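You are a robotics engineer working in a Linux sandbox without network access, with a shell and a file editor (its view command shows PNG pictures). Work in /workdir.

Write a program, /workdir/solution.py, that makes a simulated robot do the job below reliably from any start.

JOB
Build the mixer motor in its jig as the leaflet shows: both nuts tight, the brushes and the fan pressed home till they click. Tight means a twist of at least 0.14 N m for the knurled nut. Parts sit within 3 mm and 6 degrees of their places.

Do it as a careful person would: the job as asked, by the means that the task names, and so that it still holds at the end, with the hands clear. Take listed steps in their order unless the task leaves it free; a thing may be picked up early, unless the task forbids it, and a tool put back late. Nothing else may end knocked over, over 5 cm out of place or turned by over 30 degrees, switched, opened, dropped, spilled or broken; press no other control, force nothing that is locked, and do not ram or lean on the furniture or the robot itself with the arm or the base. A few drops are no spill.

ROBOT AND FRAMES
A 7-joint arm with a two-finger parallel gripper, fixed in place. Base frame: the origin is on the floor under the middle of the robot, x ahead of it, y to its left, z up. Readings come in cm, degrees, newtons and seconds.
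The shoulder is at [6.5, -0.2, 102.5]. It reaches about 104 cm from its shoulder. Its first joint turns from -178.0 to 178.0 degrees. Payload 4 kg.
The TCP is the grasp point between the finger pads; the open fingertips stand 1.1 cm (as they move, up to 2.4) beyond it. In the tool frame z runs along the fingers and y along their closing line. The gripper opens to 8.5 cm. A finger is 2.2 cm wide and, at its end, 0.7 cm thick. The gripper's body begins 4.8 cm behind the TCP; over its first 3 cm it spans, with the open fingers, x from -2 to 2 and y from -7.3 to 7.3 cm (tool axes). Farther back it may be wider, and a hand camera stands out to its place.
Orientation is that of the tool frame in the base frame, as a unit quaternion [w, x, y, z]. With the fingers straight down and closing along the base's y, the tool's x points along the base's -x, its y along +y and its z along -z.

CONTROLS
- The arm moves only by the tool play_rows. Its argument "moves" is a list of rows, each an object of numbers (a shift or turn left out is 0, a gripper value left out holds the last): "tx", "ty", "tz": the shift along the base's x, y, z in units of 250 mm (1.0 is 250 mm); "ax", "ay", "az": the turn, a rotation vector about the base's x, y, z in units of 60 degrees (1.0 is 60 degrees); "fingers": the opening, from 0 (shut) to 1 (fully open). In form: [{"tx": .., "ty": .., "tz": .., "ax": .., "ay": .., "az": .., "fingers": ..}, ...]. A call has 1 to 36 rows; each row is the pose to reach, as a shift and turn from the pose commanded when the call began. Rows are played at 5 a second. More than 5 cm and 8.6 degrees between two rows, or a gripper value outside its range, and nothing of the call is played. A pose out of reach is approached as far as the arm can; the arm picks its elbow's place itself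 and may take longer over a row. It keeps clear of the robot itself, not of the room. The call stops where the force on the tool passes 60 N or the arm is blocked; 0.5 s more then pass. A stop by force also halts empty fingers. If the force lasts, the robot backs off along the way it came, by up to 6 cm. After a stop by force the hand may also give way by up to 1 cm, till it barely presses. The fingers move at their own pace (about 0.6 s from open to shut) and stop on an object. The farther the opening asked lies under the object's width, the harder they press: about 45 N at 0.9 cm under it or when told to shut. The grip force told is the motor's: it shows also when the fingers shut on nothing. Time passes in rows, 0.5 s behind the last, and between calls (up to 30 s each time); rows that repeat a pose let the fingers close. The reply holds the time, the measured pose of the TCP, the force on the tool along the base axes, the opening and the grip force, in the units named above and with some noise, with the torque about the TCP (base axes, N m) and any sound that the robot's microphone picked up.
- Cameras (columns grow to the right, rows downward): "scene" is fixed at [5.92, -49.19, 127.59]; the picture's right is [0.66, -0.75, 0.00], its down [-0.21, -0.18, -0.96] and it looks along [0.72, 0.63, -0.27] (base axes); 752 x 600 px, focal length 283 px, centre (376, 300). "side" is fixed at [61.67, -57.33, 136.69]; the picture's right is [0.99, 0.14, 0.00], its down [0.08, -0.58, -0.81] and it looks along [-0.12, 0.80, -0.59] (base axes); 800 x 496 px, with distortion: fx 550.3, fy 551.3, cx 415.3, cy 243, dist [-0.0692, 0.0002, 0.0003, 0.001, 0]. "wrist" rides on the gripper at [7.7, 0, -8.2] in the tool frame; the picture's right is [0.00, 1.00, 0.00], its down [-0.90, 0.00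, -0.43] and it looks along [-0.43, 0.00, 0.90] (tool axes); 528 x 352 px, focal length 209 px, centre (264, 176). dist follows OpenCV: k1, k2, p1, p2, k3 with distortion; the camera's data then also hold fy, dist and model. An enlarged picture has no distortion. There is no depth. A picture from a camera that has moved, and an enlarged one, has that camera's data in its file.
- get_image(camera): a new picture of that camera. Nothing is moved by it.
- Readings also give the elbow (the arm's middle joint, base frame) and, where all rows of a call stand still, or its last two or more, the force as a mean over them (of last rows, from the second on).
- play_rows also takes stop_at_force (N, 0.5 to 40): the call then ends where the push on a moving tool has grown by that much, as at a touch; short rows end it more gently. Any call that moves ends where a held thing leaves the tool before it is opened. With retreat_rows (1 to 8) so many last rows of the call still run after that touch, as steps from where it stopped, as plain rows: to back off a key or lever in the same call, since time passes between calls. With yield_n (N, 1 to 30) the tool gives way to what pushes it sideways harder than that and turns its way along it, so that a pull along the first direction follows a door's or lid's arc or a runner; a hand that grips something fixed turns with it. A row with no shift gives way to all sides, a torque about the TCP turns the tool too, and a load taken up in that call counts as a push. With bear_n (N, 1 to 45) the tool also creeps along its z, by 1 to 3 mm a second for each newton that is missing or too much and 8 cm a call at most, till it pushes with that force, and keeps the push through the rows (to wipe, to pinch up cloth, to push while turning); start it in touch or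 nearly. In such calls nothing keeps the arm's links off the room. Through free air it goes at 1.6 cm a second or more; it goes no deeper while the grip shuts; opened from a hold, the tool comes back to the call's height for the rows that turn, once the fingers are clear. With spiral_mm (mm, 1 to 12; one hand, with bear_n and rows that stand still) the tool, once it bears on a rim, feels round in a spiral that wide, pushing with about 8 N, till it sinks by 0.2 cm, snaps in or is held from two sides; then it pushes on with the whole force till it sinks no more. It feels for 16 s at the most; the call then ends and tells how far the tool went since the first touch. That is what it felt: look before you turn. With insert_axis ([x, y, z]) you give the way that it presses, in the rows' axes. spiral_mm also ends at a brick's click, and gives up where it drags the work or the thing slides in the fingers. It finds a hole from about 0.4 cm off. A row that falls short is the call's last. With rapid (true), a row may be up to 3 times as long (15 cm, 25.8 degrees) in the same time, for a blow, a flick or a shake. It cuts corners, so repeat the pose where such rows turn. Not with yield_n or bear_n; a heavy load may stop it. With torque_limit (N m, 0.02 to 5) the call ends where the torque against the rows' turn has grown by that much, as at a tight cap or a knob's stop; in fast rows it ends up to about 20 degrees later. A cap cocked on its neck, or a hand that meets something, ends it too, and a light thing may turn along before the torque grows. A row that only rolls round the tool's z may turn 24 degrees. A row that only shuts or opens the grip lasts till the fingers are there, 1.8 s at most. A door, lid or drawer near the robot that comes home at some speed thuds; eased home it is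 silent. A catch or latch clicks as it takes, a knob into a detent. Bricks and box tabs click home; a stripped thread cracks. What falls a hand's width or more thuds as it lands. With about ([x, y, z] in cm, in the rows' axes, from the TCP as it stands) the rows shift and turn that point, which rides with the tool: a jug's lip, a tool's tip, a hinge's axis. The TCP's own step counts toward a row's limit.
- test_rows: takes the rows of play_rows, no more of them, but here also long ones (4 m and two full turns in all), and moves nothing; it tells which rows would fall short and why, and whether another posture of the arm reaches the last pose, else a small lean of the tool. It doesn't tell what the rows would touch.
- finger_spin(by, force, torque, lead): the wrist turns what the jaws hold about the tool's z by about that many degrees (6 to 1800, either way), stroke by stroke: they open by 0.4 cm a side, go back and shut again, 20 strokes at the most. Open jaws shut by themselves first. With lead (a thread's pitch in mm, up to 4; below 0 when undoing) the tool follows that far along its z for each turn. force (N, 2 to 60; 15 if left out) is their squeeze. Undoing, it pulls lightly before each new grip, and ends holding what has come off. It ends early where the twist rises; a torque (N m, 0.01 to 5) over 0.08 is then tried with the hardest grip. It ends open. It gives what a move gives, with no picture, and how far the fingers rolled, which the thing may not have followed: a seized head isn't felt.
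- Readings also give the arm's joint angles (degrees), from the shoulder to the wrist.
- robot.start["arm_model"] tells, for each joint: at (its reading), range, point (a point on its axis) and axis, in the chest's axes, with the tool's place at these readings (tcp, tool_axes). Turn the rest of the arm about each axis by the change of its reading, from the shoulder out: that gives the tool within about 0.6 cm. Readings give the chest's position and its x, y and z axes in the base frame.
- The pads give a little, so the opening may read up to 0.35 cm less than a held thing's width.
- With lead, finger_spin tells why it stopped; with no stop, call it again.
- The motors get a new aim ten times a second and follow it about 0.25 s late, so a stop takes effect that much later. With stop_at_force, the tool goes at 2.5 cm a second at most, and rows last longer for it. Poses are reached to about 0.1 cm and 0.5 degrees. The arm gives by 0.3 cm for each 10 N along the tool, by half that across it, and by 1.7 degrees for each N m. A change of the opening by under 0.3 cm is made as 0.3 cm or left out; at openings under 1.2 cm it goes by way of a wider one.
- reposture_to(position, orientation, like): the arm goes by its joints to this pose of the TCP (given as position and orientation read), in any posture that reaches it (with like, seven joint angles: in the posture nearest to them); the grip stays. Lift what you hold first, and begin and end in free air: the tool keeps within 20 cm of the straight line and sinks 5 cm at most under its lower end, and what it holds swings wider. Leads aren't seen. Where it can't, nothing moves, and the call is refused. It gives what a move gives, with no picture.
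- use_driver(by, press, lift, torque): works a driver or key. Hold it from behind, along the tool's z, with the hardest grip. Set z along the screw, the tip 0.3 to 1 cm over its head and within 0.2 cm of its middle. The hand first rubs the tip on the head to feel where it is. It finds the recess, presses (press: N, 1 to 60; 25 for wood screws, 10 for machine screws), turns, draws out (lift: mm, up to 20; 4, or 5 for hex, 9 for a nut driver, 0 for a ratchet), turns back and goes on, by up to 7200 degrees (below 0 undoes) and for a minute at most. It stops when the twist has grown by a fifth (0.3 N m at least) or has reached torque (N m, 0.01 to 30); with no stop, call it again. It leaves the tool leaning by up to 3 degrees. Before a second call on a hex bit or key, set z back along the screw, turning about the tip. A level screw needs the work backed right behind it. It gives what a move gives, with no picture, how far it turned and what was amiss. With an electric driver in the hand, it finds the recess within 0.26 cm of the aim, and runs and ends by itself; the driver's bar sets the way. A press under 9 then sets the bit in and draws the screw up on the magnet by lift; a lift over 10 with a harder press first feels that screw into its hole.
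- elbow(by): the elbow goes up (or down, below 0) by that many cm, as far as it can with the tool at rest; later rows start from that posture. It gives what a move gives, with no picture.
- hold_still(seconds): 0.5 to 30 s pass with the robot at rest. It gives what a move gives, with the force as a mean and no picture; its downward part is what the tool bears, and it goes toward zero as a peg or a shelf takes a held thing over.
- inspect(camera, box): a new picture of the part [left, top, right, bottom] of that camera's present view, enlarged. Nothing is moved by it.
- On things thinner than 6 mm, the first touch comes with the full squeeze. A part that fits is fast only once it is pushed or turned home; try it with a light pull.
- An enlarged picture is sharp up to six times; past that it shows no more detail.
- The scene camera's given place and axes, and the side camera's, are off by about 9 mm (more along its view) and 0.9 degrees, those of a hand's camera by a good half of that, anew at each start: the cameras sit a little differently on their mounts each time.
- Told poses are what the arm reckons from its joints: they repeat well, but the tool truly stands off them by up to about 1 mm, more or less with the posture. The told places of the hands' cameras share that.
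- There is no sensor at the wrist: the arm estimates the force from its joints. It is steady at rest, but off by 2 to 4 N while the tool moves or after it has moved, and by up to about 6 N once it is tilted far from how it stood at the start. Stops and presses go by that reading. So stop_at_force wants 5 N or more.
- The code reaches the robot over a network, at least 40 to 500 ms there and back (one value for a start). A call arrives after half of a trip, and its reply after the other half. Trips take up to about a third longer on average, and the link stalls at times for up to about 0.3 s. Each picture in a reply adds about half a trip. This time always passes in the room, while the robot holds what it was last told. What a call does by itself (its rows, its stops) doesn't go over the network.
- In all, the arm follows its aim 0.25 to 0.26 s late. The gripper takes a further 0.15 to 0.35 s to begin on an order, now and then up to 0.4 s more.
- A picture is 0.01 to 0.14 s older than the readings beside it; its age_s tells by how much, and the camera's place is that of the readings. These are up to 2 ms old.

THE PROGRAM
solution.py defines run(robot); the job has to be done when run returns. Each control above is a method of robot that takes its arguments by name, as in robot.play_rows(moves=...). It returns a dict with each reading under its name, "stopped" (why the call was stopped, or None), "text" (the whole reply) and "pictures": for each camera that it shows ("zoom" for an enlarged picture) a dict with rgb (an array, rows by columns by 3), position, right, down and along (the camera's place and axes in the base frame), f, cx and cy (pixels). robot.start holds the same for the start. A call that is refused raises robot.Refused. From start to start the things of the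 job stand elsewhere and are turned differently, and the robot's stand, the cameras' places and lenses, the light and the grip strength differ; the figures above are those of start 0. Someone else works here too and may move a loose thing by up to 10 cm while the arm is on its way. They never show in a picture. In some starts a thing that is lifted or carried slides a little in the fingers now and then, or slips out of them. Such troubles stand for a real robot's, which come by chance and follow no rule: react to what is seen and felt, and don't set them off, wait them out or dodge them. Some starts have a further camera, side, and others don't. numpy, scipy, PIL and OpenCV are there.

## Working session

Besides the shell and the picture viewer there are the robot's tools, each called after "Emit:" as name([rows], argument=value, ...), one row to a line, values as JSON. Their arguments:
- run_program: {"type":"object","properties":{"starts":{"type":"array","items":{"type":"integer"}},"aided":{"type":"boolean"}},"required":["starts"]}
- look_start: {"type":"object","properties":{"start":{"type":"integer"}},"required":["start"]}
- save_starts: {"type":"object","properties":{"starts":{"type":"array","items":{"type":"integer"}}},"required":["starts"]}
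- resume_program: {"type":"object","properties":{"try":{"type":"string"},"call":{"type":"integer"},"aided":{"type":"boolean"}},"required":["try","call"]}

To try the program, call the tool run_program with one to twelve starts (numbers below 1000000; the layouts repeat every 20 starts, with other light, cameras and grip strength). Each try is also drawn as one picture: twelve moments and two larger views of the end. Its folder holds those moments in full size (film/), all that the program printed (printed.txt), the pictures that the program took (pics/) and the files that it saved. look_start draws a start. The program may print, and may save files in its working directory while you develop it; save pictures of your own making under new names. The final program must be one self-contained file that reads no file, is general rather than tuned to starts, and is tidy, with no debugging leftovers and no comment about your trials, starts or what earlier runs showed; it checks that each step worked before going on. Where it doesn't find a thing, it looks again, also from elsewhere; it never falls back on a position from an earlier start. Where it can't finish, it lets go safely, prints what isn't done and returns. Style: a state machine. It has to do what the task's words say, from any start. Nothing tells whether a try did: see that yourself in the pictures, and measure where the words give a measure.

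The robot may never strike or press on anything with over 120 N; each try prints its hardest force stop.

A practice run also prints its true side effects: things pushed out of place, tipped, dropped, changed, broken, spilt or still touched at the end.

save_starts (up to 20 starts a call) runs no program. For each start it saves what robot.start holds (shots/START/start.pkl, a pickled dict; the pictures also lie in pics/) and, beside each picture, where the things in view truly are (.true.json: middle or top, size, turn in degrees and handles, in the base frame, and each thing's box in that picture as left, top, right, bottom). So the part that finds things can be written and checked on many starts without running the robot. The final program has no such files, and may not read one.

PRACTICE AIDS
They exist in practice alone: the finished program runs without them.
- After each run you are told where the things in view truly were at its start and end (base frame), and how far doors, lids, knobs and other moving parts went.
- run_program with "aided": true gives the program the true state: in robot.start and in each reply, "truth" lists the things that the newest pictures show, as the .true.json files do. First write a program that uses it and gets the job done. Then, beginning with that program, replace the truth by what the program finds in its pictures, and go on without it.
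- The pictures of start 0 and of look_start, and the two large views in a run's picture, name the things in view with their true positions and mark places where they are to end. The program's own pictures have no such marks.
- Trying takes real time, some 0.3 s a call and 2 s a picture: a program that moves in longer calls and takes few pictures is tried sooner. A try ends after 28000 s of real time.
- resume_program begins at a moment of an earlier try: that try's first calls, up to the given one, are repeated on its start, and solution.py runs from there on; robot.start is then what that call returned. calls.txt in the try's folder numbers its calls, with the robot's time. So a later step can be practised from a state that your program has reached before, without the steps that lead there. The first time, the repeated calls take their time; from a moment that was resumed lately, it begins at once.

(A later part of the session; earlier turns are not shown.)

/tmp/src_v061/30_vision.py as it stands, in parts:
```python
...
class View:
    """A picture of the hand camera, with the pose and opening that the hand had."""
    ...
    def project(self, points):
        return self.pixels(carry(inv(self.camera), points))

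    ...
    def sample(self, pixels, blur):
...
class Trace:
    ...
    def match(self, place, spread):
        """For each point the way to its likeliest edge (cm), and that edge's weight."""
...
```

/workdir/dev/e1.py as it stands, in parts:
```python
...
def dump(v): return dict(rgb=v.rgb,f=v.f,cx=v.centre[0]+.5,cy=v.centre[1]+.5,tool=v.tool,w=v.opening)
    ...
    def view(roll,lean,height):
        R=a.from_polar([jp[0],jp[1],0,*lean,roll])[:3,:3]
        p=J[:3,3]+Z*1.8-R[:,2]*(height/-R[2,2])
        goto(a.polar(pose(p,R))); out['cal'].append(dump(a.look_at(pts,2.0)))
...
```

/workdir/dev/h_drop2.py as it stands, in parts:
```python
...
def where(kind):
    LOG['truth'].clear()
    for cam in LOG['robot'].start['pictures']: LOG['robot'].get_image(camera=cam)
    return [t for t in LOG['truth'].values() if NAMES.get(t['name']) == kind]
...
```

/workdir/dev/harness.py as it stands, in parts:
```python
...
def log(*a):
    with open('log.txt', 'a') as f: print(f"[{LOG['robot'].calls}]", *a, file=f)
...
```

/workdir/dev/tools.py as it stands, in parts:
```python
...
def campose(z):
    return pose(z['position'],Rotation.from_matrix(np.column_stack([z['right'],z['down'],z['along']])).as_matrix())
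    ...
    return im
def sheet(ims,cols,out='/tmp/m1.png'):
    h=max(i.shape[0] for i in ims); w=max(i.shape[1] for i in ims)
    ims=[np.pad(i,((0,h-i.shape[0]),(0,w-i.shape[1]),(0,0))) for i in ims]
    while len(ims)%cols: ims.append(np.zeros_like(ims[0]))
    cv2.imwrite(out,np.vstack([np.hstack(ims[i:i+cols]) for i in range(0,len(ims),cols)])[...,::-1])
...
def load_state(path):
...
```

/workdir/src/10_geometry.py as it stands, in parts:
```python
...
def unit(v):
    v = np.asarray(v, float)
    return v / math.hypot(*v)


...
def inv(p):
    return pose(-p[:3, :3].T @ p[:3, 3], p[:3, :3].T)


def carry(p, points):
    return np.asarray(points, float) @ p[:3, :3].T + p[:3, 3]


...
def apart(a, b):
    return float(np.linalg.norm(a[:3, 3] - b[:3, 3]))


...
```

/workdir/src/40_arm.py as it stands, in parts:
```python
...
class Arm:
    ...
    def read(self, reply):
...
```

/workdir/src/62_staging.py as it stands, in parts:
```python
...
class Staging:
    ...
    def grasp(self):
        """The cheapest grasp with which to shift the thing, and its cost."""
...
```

```bash
cd /workdir; for s in 340 341 343 344; do echo == $s; grep -h "TROUBLE\|LOST\|carbon w\|grasp kind=brush\|closed.*want=3.4\|STOP.*60" runs/071_start$s/log.txt | cut -c1-130; done
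```

```text
== 340
[521] grasp kind=brush staging=True pitch=60 hold=[0.   2.   1.85] polar=[  4.69  59.64  74.68  29.79  -3.56 -96.82]
[526] closed width=3.44 want=3.40 force=[ 0.4 -1.4 -0.4] err=[ 0.02 -0.02 -0.04]
[543] grasp kind=brush staging=False pitch=0 hold=[-1.35  0.    2.69] polar=[  4.71  58.31  74.67   0.    -0.   114.79]
[554] carbon width=560.00
[554] TROUBLE in pick: the brush lies on its side 
[578] grasp kind=brush staging=True pitch=60 hold=[0.   2.   1.85] polar=[  4.61  58.01  74.68  29.66  -4.53 -98.68]
[585] closed width=3.44 want=3.40 force=[0.9 0.  1.3] err=[-0.02 -0.05 -0.01]
[605] grasp kind=brush staging=False pitch=0 hold=[-1.35  0.    2.69] polar=[ 4.96 57.37 74.67 -0.   -0.   50.03]
[614] carbon width=572.00
[614] TROUBLE in pick: the brush lies on its side 
[628] grasp kind=brush staging=True pitch=60 hold=[0.   2.   1.85] polar=[  4.9   57.81  74.68  29.88  -2.73 -95.21]
[633] closed width=3.44 want=3.40 force=[0.6 0.1 1.4] err=[-0.05 -0.04  0.03]
[650] grasp kind=brush staging=False pitch=0 hold=[-1.35  0.    2.69] polar=[  4.56  58.13  74.67   0.    -0.   119.18]
[659] carbon width=552.00
[659] TROUBLE in pick: the brush lies on its side 
[674] grasp kind=brush staging=True pitch=60 hold=[0.   2.   1.85] polar=[  4.88  57.89  74.68  29.88  -2.7  -95.16]
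[681] closed width=3.44 want=3.40 force=[ 0.1 -2.3 -1.2] err=[-0.07  0.02 -0.04]
[704] grasp kind=brush staging=False pitch=0 hold=[-1.35  0.    2.69] polar=[ 5.26 56.69 74.67  0.   -0.   55.46]
[712] carbon width=564.00
[712] TROUBLE in pick: the brush lies on its side 
[726] grasp kind=brush staging=True pitch=60 hold=[0.   2.   1.85] polar=[  4.88  57.91  74.68  29.93  -2.01 -93.84]
[731] closed width=3.44 want=3.40 force=[0.6 0.1 0.2] err=[ 0.01 -0.   -0.03]
[751] grasp kind=brush staging=False pitch=0 hold=[-1.35  0.    2.69] polar=[ 4.92 57.22 74.67  0.    0.   53.73]
[760] carbon width=536.00
[760] TROUBLE in pick: the brush lies on its side 
[774] grasp kind=brush staging=True pitch=60 hold=[0.   2.   1.85] polar=[  4.81  57.96  74.68  29.89  -2.5  -94.79]
[778] closed width=3.44 want=3.40 force=[ 0.6  0.  -0.3] err=[ 0.02  0.01 -0.01]
[798] grasp kind=brush staging=False pitch=0 hold=[-1.35  0.    2.69] polar=[ 4.94 57.11 74.67 -0.   -0.   57.  ]
[806] carbon width=568.00
[806] TROUBLE in pick: the brush lies on its side 
[820] grasp kind=brush staging=True pitch=60 hold=[0.   2.   1.85] polar=[  4.94  57.79  74.68  29.84  -3.09 -95.9 ]
[824] closed width=3.44 want=3.40 force=[ 0.7 -1.7 -0.4] err=[-0.04 -0.04 -0.01]
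[844] grasp kind=brush staging=False pitch=0 hold=[-1.35  0.    2.69] polar=[ 4.96 57.23 74.67 -0.   -0.   54.48]
[855] carbon width=532.00
[855] TROUBLE in pick: the brush lies on its side 
[870] grasp kind=brush staging=True pitch=60 hold=[0.   2.   1.85] polar=[  4.91  57.93  74.68  29.89  -2.53 -94.83]
[876] closed width=3.44 want=3.40 force=[0.9 1.3 0.6] err=[0.04 0.04 0.03]
[899] grasp kind=brush staging=False pitch=0 hold=[-1.35  0.    2.69] polar=[ 5.73 56.01 74.67  0.   -0.   40.08]
[907] carbon width=568.00
[907] TROUBLE in pick: the brush lies on its side 
[921] grasp kind=brush staging=True pitch=60 hold=[0.   2.   1.85] polar=[  4.97  57.92  74.68  29.89  -2.55 -94.88]
[925] closed width=3.44 want=3.40 force=[ 1.1 -0.9  1.1] err=[0.03 0.   0.03]
[942] grasp kind=brush staging=False pitch=0 hold=[-1.35  0.    2.69] polar=[  4.54  58.24  74.67   0.    -0.   116.98]
[950] carbon width=568.00
[950] TROUBLE in pick: the brush lies on its side 
[965] grasp kind=brush staging=True pitch=60 hold=[0.   2.   1.85] polar=[  4.82  57.91  74.68  29.94  -1.81 -93.47]
[972] closed width=3.44 want=3.40 force=[ 0.8 -1.   0.5] err=[-0.08  0.05 -0.03]
[988] grasp kind=brush staging=False pitch=0 hold=[-1.35  0.    2.69] polar=[  4.7   58.38  74.67   0.    -0.   116.88]
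[998] carbon width=592.00
[1040] grasp kind=brush staging=True pitch=60 hold=[0.   2.   1.85] polar=[ -5.63  56.94  74.68  28.16  10.35 -69.82]
[1044] closed width=3.44 want=3.40 force=[ 0.1 -2.1  0.2] err=[0.05 0.01 0.02]
[1061] grasp kind=brush staging=False pitch=0 hold=[-1.35  0.    2.69] polar=[-2.88 57.1  74.67  0.   -0.   57.21]
[1070] carbon width=572.00
[1070] TROUBLE in pick: the brush lies on its side 
[1085] grasp kind=brush staging=True pitch=60 hold=[0.   2.   1.85] polar=[ -3.14  58.15  74.68  30.     0.32 -89.39]
[1089] closed width=3.44 want=3.40 force=[ 1.5 -1.4  0.8] err=[0.02 0.01 0.02]
[1106] grasp kind=brush staging=False pitch=0 hold=[-1.35  0.    2.69] polar=[-3.17 57.44 74.67  0.    0.   65.16]
[1114] carbon width=564.00
[1114] TROUBLE in pick: the brush lies on its side 
[1129] grasp kind=brush staging=True pitch=60 hold=[0.   2.   1.85] polar=[ -3.12  58.11  74.68  29.96   1.63 -86.89]
[1136] closed width=3.44 want=3.40 force=[ 0.8 -0.7  0. ] err=[ 0.11  0.06 -0.05]
[1152] grasp kind=brush staging=False pitch=0 hold=[-1.35  0.    2.69] polar=[-3.02 57.34 74.67 -0.   -0.   62.57]
[1164] carbon width=564.00
[1164] TROUBLE in pick: the brush lies on its side 
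[1178] grasp kind=brush staging=True pitch=60 hold=[0.   2.   1.85] polar=[ -3.46  58.16  74.68  29.8   -3.42 -96.54]
[1182] closed width=3.44 want=3.40 force=[ 2.  -0.6 -0.1] err=[ 0.02 -0.06  0.03]
[1200] grasp kind=brush staging=False pitch=0 hold=[-1.35  0.    2.69] polar=[-3.04 57.19 74.67  0.    0.   66.03]
[1208] carbon width=572.00
[1208] TROUBLE in pick: the brush lies on its side 
[1222] grasp kind=brush staging=True pitch=60 hold=[0.   2.   1.85] polar=[ -3.26  57.96  74.68  29.95   1.74 -86.67]
[1227] closed width=3.44 want=3.40 force=[-0.7 -1.7 -0.1] err=[ 0.05 -0.05  0.01]
[1243] grasp kind=brush staging=False pitch=0 hold=[-1.35  0.    2.69] polar=[-3.03 57.33 74.67  0.   -0.   64.17]
[1254] carbon width=560.00
[1254] TROUBLE in pick: the brush lies on its side 
[1268] grasp kind=brush staging=True pitch=60 hold=[0.   2.   1.85] polar=[ -2.93  58.43  74.68  29.66   4.53 -81.32]
[1273] closed width=3.44 want=3.40 force=[-0.6 -1.1  0.6] err=[-0.03 -0.03  0.08]
[1289] grasp kind=brush staging=False pitch=0 hold=[-1.35  0.    2.69] polar=[-3.21 57.56 74.67  0.    0.   63.21]
[1297] carbon width=564.00
[1297] TROUBLE in pick: the brush lies on its side 
[1312] grasp kind=brush staging=True pitch=60 hold=[0.   2.   1.85] polar=[ -3.15  58.07  74.68  29.92   2.21 -85.77]
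[1318] closed width=3.44 want=3.40 force=[ 0.8  0.6 -0.6] err=[ 0.02  0.04 -0.04]
[1334] grasp kind=brush staging=False pitch=0 hold=[-1.35  0.    2.69] polar=[-3.26 57.44 74.67  0.   -0.   61.88]
[1346] carbon width=564.00
[1346] TROUBLE in pick: the brush lies on its side 
[1361] grasp kind=brush staging=True pitch=60 hold=[0.   2.   1.85] polar=[ -3.21  58.34  74.68  29.99  -0.79 -91.5 ]
[1365] closed width=3.44 want=3.40 force=[0.3 0.1 0.7] err=[ 0.02 -0.01  0.03]
[1384] grasp kind=brush staging=False pitch=0 hold=[-1.35  0.    2.69] polar=[-3.36 57.63 74.68  0.    0.   62.47]
[1392] carbon width=572.00
[1392] TROUBLE in pick: the brush lies on its side 
[1406] grasp kind=brush staging=True pitch=60 hold=[0.   2.   1.85] polar=[ -3.07  58.06  74.68  29.9    2.48 -85.26]
[1413] closed width=3.44 want=3.40 force=[ 0.3 -0.9  0.3] err=[-0.02 -0.07  0.05]
[1430] grasp kind=brush staging=False pitch=0 hold=[-1.35  0.    2.69] polar=[-3.19 57.34 74.68  0.   -0.   64.94]
[1439] carbon width=568.00
[1439] TROUBLE in pick: the brush lies on its side 
[1454] grasp kind=brush staging=True pitch=60 hold=[0.   2.   1.85] polar=[ -3.18  58.2   74.68  30.    -0.08 -90.15]
[1461] closed width=3.44 want=3.40 force=[-0.5 -1.9  1.1] err=[-0.05  0.02  0.01]
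[1477] grasp kind=brush staging=False pitch=0 hold=[-1.35  0.    2.69] polar=[-3.06 57.17 74.67  0.    0.   63.3 ]
[1485] carbon width=568.00
[1485] TROUBLE in pick: the brush lies on its side 
[1500] grasp kind=brush staging=True pitch=60 hold=[0.   2.   1.85] polar=[ -3.14  57.91  74.68  29.94   1.89 -86.38]
[1506] closed width=3.44 want=3.40 force=[ 0.1 -0.2  0.6] err=[-0.03  0.02  0.  ]
[1524] grasp kind=brush staging=False pitch=0 hold=[-1.35  0.    2.69] polar=[-3.25 57.52 74.68  0.    0.   63.38]
[1532] carbon width=524.00
[1532] TROUBLE in pick: the brush lies on its side 
[1546] grasp kind=brush staging=True pitch=60 hold=[0.   2.   1.85] polar=[ -3.08  58.06  74.68  29.94   1.88 -86.4 ]
[1553] closed width=3.44 want=3.40 force=[ 0.3 -1.1  0.5] err=[ 0.04 -0.07  0.09]
[1572] grasp kind=brush staging=False pitch=0 hold=[-1.35  0.    2.69] polar=[-3.16 57.39 74.68  0.    0.   62.48]
[1583] carbon width=568.00
[1583] TROUBLE in pick: the brush lies on its side 
[1597] grasp kind=brush staging=True pitch=60 hold=[0.   2.   1.85] polar=[ -3.15  58.08  74.68  29.93   1.98 -86.21]
[1603] closed width=3.44 want=3.40 force=[-0.3 -1.   0.7] err=[0.01 0.03 0.04]
[1620] grasp kind=brush staging=False pitch=0 hold=[-1.35  0.    2.69] polar=[-3.38 57.18 74.67  0.    0.   69.04]
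[1628] carbon width=528.00
[1628] TROUBLE in pick: the brush lies on its side 
== 341
[180] STOP play_rows stopped in row 1: the force on the tool passed its limit at 60 N (the readings are from after the stop); the 
[546] grasp kind=brush staging=True pitch=60 hold=[0.   1.99 1.85] polar=[ 27.22  61.53  74.62  29.68  -4.38 -98.39]
[551] closed width=3.44 want=3.40 force=[-0.3  1.2  1.6] err=[ 0.09 -0.    0.02]
[561] TROUBLE in set_down: the brush had to be put back 
[566] grasp kind=brush staging=False pitch=0 hold=[-1.35  0.    2.69] polar=[28.4  60.54 74.61 -0.   -0.   -9.8 ]
[576] carbon width=592.00
[613] grasp kind=brush staging=True pitch=60 hold=[0.   1.99 1.85] polar=[ 24.13  69.32  74.62  29.89  -2.57 -94.92]
[618] closed width=3.44 want=3.40 force=[0.2 1.4 2.4] err=[0.05 0.02 0.05]
[636] grasp kind=brush staging=False pitch=0 hold=[-1.35  0.    2.69] polar=[11.14 58.91 74.61 -0.    0.   47.17]
[646] carbon width=564.00
[646] TROUBLE in pick: the brush lies on its side 
[664] grasp kind=brush staging=True pitch=60 hold=[0.   1.99 1.85] polar=[  10.93   59.98   74.62   29.39   -6.03 -101.59]
[668] closed width=3.44 want=3.40 force=[ 0.  -0.2  2.2] err=[0.01 0.01 0.03]
[685] grasp kind=brush staging=False pitch=0 hold=[-1.35  0.    2.69] polar=[10.96 59.09 74.61 -0.    0.   47.54]
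[694] carbon width=600.00
== 343
[159] LOST width=1.17 asked=1.20 at=[45.97 38.19 89.47] text=stopped in row 5: the held thing left the tool; the commanded pose is
[159] TROUBLE in bring: the part slipped out of the fingers 
[232] TROUBLE in aim: the bearing has slid in the fingers 
[285] TROUBLE in aim: the air baffle has slid in the fingers 
[374] TROUBLE in aim: the armature has slid in the fingers 
[621] TROUBLE in aim: the nut has slid in the fingers 
[647] grasp kind=brush staging=True pitch=60 hold=[0.   2.   1.85] polar=[ 33.92  65.22  74.66  29.83   3.17 -83.93]
[654] closed width=3.45 want=3.40 force=[-0.6 -1.   1.7] err=[0.02 0.04 0.03]
[671] grasp kind=brush staging=False pitch=0 hold=[-1.35  0.    2.69] polar=[20.81 63.56 74.65  0.   -0.   65.37]
[679] carbon width=564.00
[679] TROUBLE in pick: the brush lies on its side 
[693] grasp kind=brush staging=True pitch=60 hold=[0.   2.   1.85] polar=[ 20.95  64.15  74.66  29.65   4.57 -81.24]
[697] closed width=3.45 want=3.40 force=[-2.3 -1.3  1.1] err=[0.03 0.01 0.01]
[714] grasp kind=brush staging=False pitch=0 hold=[-1.35  0.    2.69] polar=[15.   63.26 74.65 -0.   -0.   44.6 ]
[724] carbon width=600.00
[774] TROUBLE in plan: there is no way to grasp the brush 
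[779] TROUBLE in plan: there is no way to grasp the brush 
[838] grasp kind=brush staging=True pitch=10 hold=[-1.22  0.    2.81] polar=[35.56 73.23 74.78  4.14 -9.1  24.46]
[860] grasp kind=brush staging=False pitch=0 hold=[-1.35  0.    2.69] polar=[21.82 62.7  74.65  0.   -0.    7.88]
[870] carbon width=600.00
== 344
[118] LOST width=0.00 asked=0.00 at=[33.74 37.84 95.2 ] text=stopped in row 14: the held thing left the tool; the commanded pose i
[118] TROUBLE in bring: the part slipped out of the fingers 
[378] TROUBLE in aim: the armature has slid in the fingers 
[469] TROUBLE in aim: the sleeve has slid in the fingers 
[641] grasp kind=brush staging=True pitch=60 hold=[0.   2.   1.85] polar=[ 37.96  63.98  74.72  29.44   5.75 -78.96]
[647] closed width=3.44 want=3.40 force=[ 0.1 -0.5  0.3] err=[-0.02 -0.01  0.01]
[665] grasp kind=brush staging=False pitch=0 hold=[-1.35  0.    2.69] polar=[24.88 59.34 74.72 -0.   -0.   67.54]
[674] carbon width=564.00
[674] TROUBLE in pick: the brush lies on its side 
[688] grasp kind=brush staging=True pitch=60 hold=[0.   2.   1.85] polar=[ 24.92  60.14  74.72  29.89   2.6  -85.04]
[695] closed width=3.44 want=3.40 force=[0.6 0.2 1.3] err=[ 0.05 -0.03 -0.04]
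[713] grasp kind=brush staging=False pitch=0 hold=[-1.35  0.    2.69] polar=[25.27 58.88 74.72 -0.    0.   54.89]
[721] carbon width=600.00
[761] grasp kind=brush staging=True pitch=60 hold=[0.   2.   1.85] polar=[ 33.83  64.    74.72  29.83   3.15 -83.97]
[766] closed width=3.44 want=3.40 force=[1.4 0.3 0.3] err=[ 0.02 -0.04  0.02]
[782] grasp kind=brush staging=False pitch=0 hold=[-1.35  0.    2.69] polar=[26.86 59.42 74.72 -0.   -0.   62.27]
[793] carbon width=516.00
[793] TROUBLE in pick: the brush lies on its side 
[809] grasp kind=brush staging=True pitch=60 hold=[0.   1.99 1.85] polar=[ 30.85  57.94  74.72  30.    -0.44 -90.83]
[816] closed width=3.44 want=3.40 force=[ 0.3 -0.2 -1.1] err=[ 0.1   0.02 -0.01]
[836] grasp kind=brush staging=False pitch=0 hold=[-1.35  0.    2.69] polar=[24.78 59.38 74.72  0.   -0.   65.12]
[844] carbon width=592.00
[954] TROUBLE in plug: the brush finds no way in 
[969] grasp kind=brush staging=False pitch=0 hold=[-1.35  0.    2.69] polar=[72.34 56.92 74.72 -0.   -0.   -9.12]
[979] carbon width=592.00
```

```bash
cd /workdir && ls runs/071_start340/pics | wc -l; grep -n "inspect" runs/071_start340/calls.txt | awk -F: '{print NR, $0}' | grep -E " (554|614|659|712|760|806|998)[: ]" | head; sed -n 554p runs/071_start340/calls.txt; ls runs/071_start340/pics | sed -n 300,306p; cat /tmp/t10.py 2>/dev/null | head -40
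```

```text
1100
166 554:554 1253.8 s inspect
184 614:614 1371.8 s inspect
201 659:659 1438.1 s inspect
220 712:712 1535.6 s inspect
236 760:760 1625.2 s inspect
252 806:806 1720.5 s inspect
321 998:998 2037.3 s inspect
554 1253.8 s inspect
1292_zoom.png
1295_zoom.json
1295_zoom.png
1297_zoom.json
1297_zoom.png
1298_zoom.json
1298_zoom.png
__name__='x'
exec(open('/workdir/dev/tools.py').read())
import os,re
load_chart=lambda *a: None
D=[]
for d in sorted(glob.glob('runs/06[01]_*'))+sorted(glob.glob('runs/05[24]_*')):
    S=sorted(glob.glob(d+'/s*_1[12]_bring.pkl')+glob.glob(d+'/s*_1[12]_aim.pkl'))
    if not S: continue
    js=sorted(glob.glob(d+'/pics/*_zoom.json'),key=lambda f:int(f.split('/')[-1].split('_')[0])); J=[json.load(open(f)) for f in js]
    if not J: print('no pics',d); continue
    for f in S:
        try: job=load_state(f[5:])
        except Exception as e: print(f,e); continue
        cam=job.arm.tool@job.arm.eye.told
        e=np.array([math.dist(j['position'],cam[:3,3]) for j in J]); call=int(f.split('/s')[-1][:4])
        num=np.array([int(x.split('/')[-1].split('_')[0]) for x in js]); ok=np.where((e<0.15)&(num>call)&(num<call+120))[0]
        if not len(ok): print('none',f); continue
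        i=ok[(e[ok]+0.0005*num[ok]).argmin()]; z=dict(J[i]); z['rgb']=cv2.imread(js[i][:-4]+'png')[...,::-1]
        D.append(dict(name=f[5:],z=z,tool=campose(z)@inv(job.arm.eye.told),mount=job.arm.eye.mount,doubt=job.arm.eye.doubt,hold=job.hold,hold0=job.grasp.hold,opening=job.arm.opening))
pickle.dump(D,open('/tmp/brush.pkl','wb')); print(len(D))
```

```bash
cd /workdir && cat > /tmp/t12.py <<'E'
__name__='x'
exec(open('/workdir/dev/tools.py').read())
import os,re
load_chart=lambda *a: None
D=[]
for d in sorted(glob.glob('runs/071_*')):
    js=sorted(glob.glob(d+'/pics/*_zoom.json'),key=lambda f:int(f.split('/')[-1].split('_')[0]))
    calls=[int(l.split()[0]) for l in open(d+'/calls.txt') if 'inspect' in l]
    print(d,len(js),len(calls))
    for l in open(d+'/log.txt'):
        m=re.match(r'\[(\d+)\] carbon width=([\d.]+)',l)
        if not m: continue
        c=int(m[1]); f=sorted(glob.glob(f'{d}/s{c:04d}_*.pkl'))[0]; job=load_state(f[5:])
        j=js[calls.index(c)]; z=json.load(open(j)); z['rgb']=cv2.imread(j[:-4]+'png')[...,::-1]
        D.append(dict(name=f[5:],w=float(m[2]),z=z,tool=campose(z)@inv(job.arm.eye.told),mount=job.arm.eye.mount,doubt=job.arm.eye.doubt,hold=job.hold,hold0=job.grasp.hold,opening=job.arm.opening))
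        print(c,m[2],apart(D[-1]['tool'],job.arm.tool).round(2) if 0 else round(apart(D[-1]['tool'],job.arm.tool),2), (carry(inv(job.hold),(1.7,0,.7))-carry(inv(job.grasp.hold),(1.7,0,.7))).round(2))
pickle.dump(D,open('/tmp/brush2.pkl','wb'))
ims=[c['z']['rgb'][20:330,170:360] for c in D[:10]+D[-8:]]
cv2.imwrite('/tmp/m1.png',np.vstack([np.hstack(ims[i:i+6]) for i in (0,6,12)])[...,::-1])
E
python /tmp/t12.py
```

```text
runs/071_start340 547 547
554 560.00 0.01 [-0.01  0.01  0.13]
614 572.00 0.01 [-0.01  0.03  0.03]
659 552.00 0.04 [-0.02  0.01  0.08]
712 564.00 0.05 [-0.02  0.02  0.08]
760 536.00 0.04 [-0.04 -0.02  0.12]
806 568.00 0.02 [-0.04  0.02  0.09]
855 532.00 0.05 [-0.09  0.03  0.03]
907 568.00 0.01 [-0.04  0.03  0.05]
950 568.00 0.0 [0.06 0.02 0.06]
998 592.00 0.01 [-0.07  0.02  0.01]
1070 572.00 0.06 [-0.35  0.01  0.77]
1114 564.00 0.03 [-0.05  0.02  0.04]
1164 564.00 0.08 [-0.37  0.02  0.8 ]
1208 572.00 0.02 [0.   0.04 0.08]
1254 560.00 0.03 [-0.37  0.01  0.79]
1297 564.00 0.04 [-0.02  0.02  0.08]
1346 564.00 0.04 [-0.43 -0.01  0.76]
1392 572.00 0.04 [-0.02  0.04  0.05]
1439 568.00 0.05 [-0.42  0.01  0.86]
1485 568.00 0.03 [-0.01  0.04  0.03]
1532 524.00 0.02 [-0.03  0.01  0.07]
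1583 568.00 0.02 [-0.06  0.02  0.14]
1628 528.00 0.06 [-0.04 -0.01  0.09]
runs/071_start341 224 224
576 592.00 0.04 [ 0.01 -0.03 -0.02]
646 564.00 0.05 [ 0.03 -0.06  0.05]
694 600.00 0.07 [ 0.01 -0.04 -0.04]
runs/071_start343 319 319
679 564.00 0.02 [0.04 0.01 0.05]
724 600.00 0.07 [0. 0. 0.]
870 600.00 0.02 [ 0.   -0.    0.06]
runs/071_start344 342 342
674 564.00 0.05 [-0.06  0.04  0.12]
721 600.00 0.02 [-0.03 -0.    0.05]
793 516.00 0.06 [ 0.02  0.01 -0.06]
844 592.00 0.1 [-0.12  0.01  0.07]
979 592.00 0.03 [ 0.01 -0.    0.05]
```

View /tmp/m1.png

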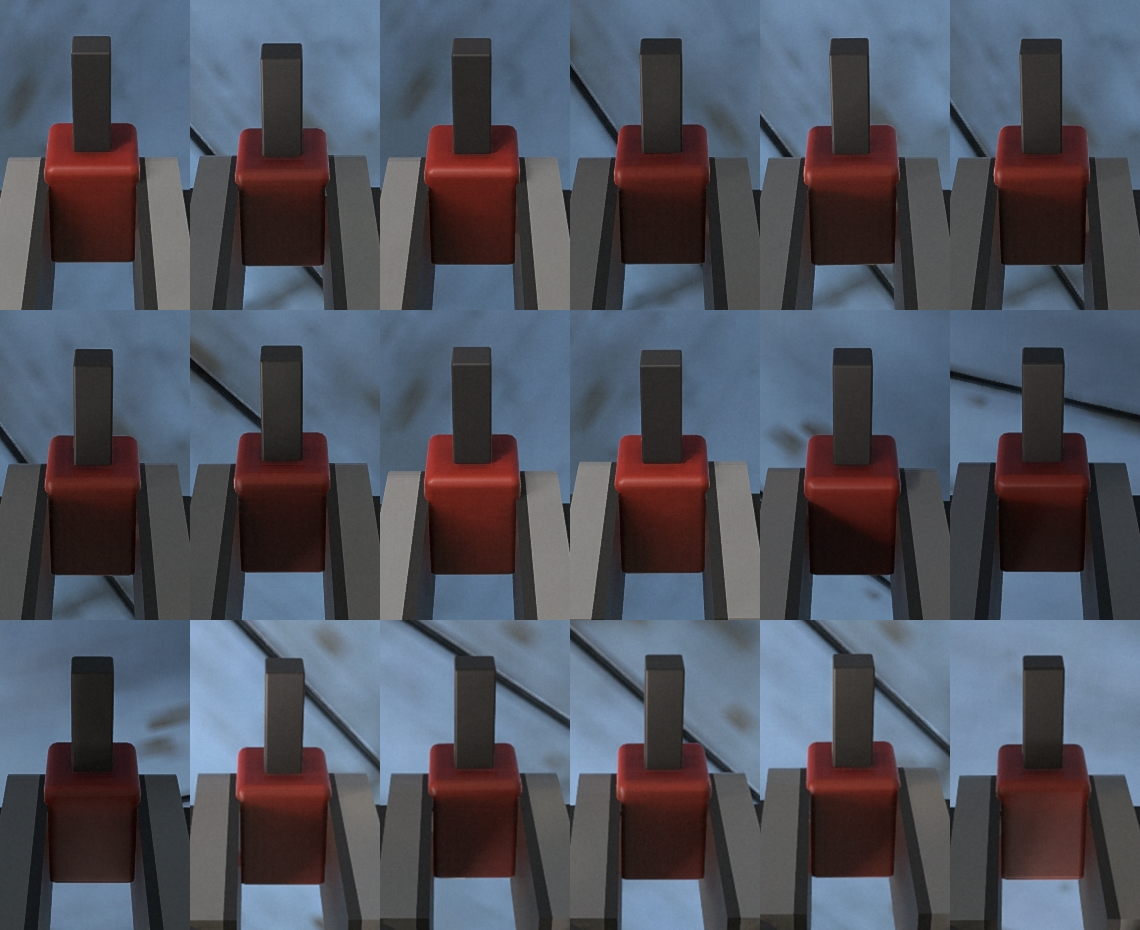

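```bash
cd /workdir && cat > /tmp/t13.py <<'E'
__name__='x'
exec(open('/workdir/dev/tools.py').read())
D=pickle.load(open('/tmp/brush2.pkl','rb'))+[c for c in pickle.load(open('/tmp/brush.pkl','rb')) if 'bring' in c['name'] and abs(c['tool'][2,3]-79)<1.5]
def cw(view, placed):
    across, along = np.meshgrid(np.arange(0.1, 0.5, 0.004), np.linspace(0.7, 1.55, 30))
    w=np.zeros(3)
    for side in (1,-1):
        colours = view.sample(view.project(carry(placed, np.dstack([along, side * across, np.ones_like(along)]))), 1.0).mean(0)
        carbon, ground = unit(colours[:10].mean(0)), colours[-20:].mean(0)
        tint = ground - carbon*(ground@carbon)
        t = colours@tint/(ground@tint)
        w[0]+=0.1+0.004*(t<0.5).sum()
        w[1]+=0.1+0.004*(1-np.clip(t,0,1)).sum()
        d=ground-colours[:10].mean(0); t=(colours-colours[:10].mean(0))[:,2]/d[2]
        w[2]+=0.1+0.004*(np.where(t<0.5)[0].max()+1)
    return w
out=[]
for c in D:
    class Ey: mount=c['mount']; doubt=c['doubt']
    v=View(c['z'],c['tool'],c['opening'],Ey)
    h=c['hold0'] if 'w' in c else c['hold']
    out.append(f"{c['name'][9:18]} {(1000*cw(v,v.tool@inv(h))).round().astype(int)}")
for i in range(0,len(out),4): print(' | '.join(out[i:i+4]))
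E
python /tmp/t13.py
```

```text
340/s0554 [548 552 552] | 340/s0614 [604 610 592] | 340/s0659 [556 554 556] | 340/s0712 [592 593 588]
340/s0760 [560 568 548] | 340/s0806 [596 600 588] | 340/s0855 [564 571 556] | 340/s0907 [596 594 576]
340/s0950 [556 558 560] | 340/s0998 [596 596 596] | 340/s1070 [572 592 552] | 340/s1114 [608 616 588]
340/s1164 [564 579 544] | 340/s1208 [608 617 596] | 340/s1254 [568 584 552] | 340/s1297 [608 623 584]
340/s1346 [572 585 552] | 340/s1392 [612 627 588] | 340/s1439 [564 579 548] | 340/s1485 [600 616 592]
340/s1532 [568 589 540] | 340/s1583 [600 614 580] | 340/s1628 [564 572 552] | 341/s0576 [592 602 596]
341/s0646 [556 554 560] | 341/s0694 [596 594 600] | 343/s0679 [556 553 560] | 343/s0724 [592 593 596]
343/s0870 [596 593 596] | 344/s0674 [560 562 556] | 344/s0721 [588 585 588] | 344/s0793 [568 576 556]
344/s0844 [600 596 588] | 344/s0979 [588 589 588] | 307/s0608 [584 582 588] | 307/s0671 [592 593 592]
314/s0832 [592 592 592] | 314/s0891 [604 616 604] | 314/s0978 [596 594 592] | 322/s0522 [600 600 600]
322/s0569 [596 596 600] | 322/s0712 [604 602 596] | 325/s0569 [596 593 600] | 325/s0619 [588 589 596]
331/s0509 [596 595 600] | 331/s0571 [592 592 592] | 332/s0791 [592 586 596] | 332/s0836 [592 594 600]
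333/s0492 [596 594 604] | 333/s0570 [596 597 604] | 335/s0698 [588 588 592] | 335/s0741 [584 583 588]
335/s0834 [556 563 556] | 335/s0981 [548 548 552] | 335/s1132 [552 558 556] | 335/s1282 [548 548 552]
335/s1429 [552 560 556] | 335/s1581 [552 557 556] | 335/s1731 [552 558 556] | 335/s1802 [592 595 600]
336/s0531 [588 588 592] | 336/s0636 [584 582 588] | 338/s6656 [596 591 604] | 338/s6701 [592 590 600]
338/s6774 [596 594 600] | 339/s0600 [600 598 604] | 339/s0693 [604 606 608] | 101/s0528 [600 604 604]
101/s0602 [608 604 604] | 104/s0682 [588 587 596] | 104/s0733 [596 594 596] | 105/s0524 [600 601 608]
105/s0570 [612 617 616] | 106/s0599 [616 615 620] | 106/s0672 [616 616 620] | 110/s0624 [596 594 600]
110/s0707 [600 605 612] | 111/s0651 [596 591 596] | 111/s0702 [596 597 596] | 112/s0714 [612 607 612]
112/s0770 [612 612 612] | 113/s0562 [608 608 612] | 113/s0643 [612 609 612] | 114/s0600 [596 591 592]
114/s0689 [600 615 600] | 118/s0543 [588 590 596] | 118/s0592 [588 589 592] | 200/s0559 [588 587 592]
200/s0607 [592 592 600] | 200/s0676 [600 626 744] | 201/s0508 [584 587 588] | 201/s0566 [588 586 588]
202/s0526 [604 606 612] | 202/s0569 [600 603 604] | 203/s0632 [588 586 592] | 203/s0733 [596 594 600]
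204/s0774 [592 590 596] | 204/s0827 [592 590 592] | 206/s0642 [600 598 608] | 206/s0711 [600 604 604]
207/s0620 [592 589 596] | 207/s0661 [592 588 596] | 208/s0539 [580 589 592] | 208/s0600 [588 590 588]
215/s0676 [600 598 608] | 215/s0747 [596 597 600] | 216/s0616 [608 609 612] | 216/s0691 [604 607 608]
```

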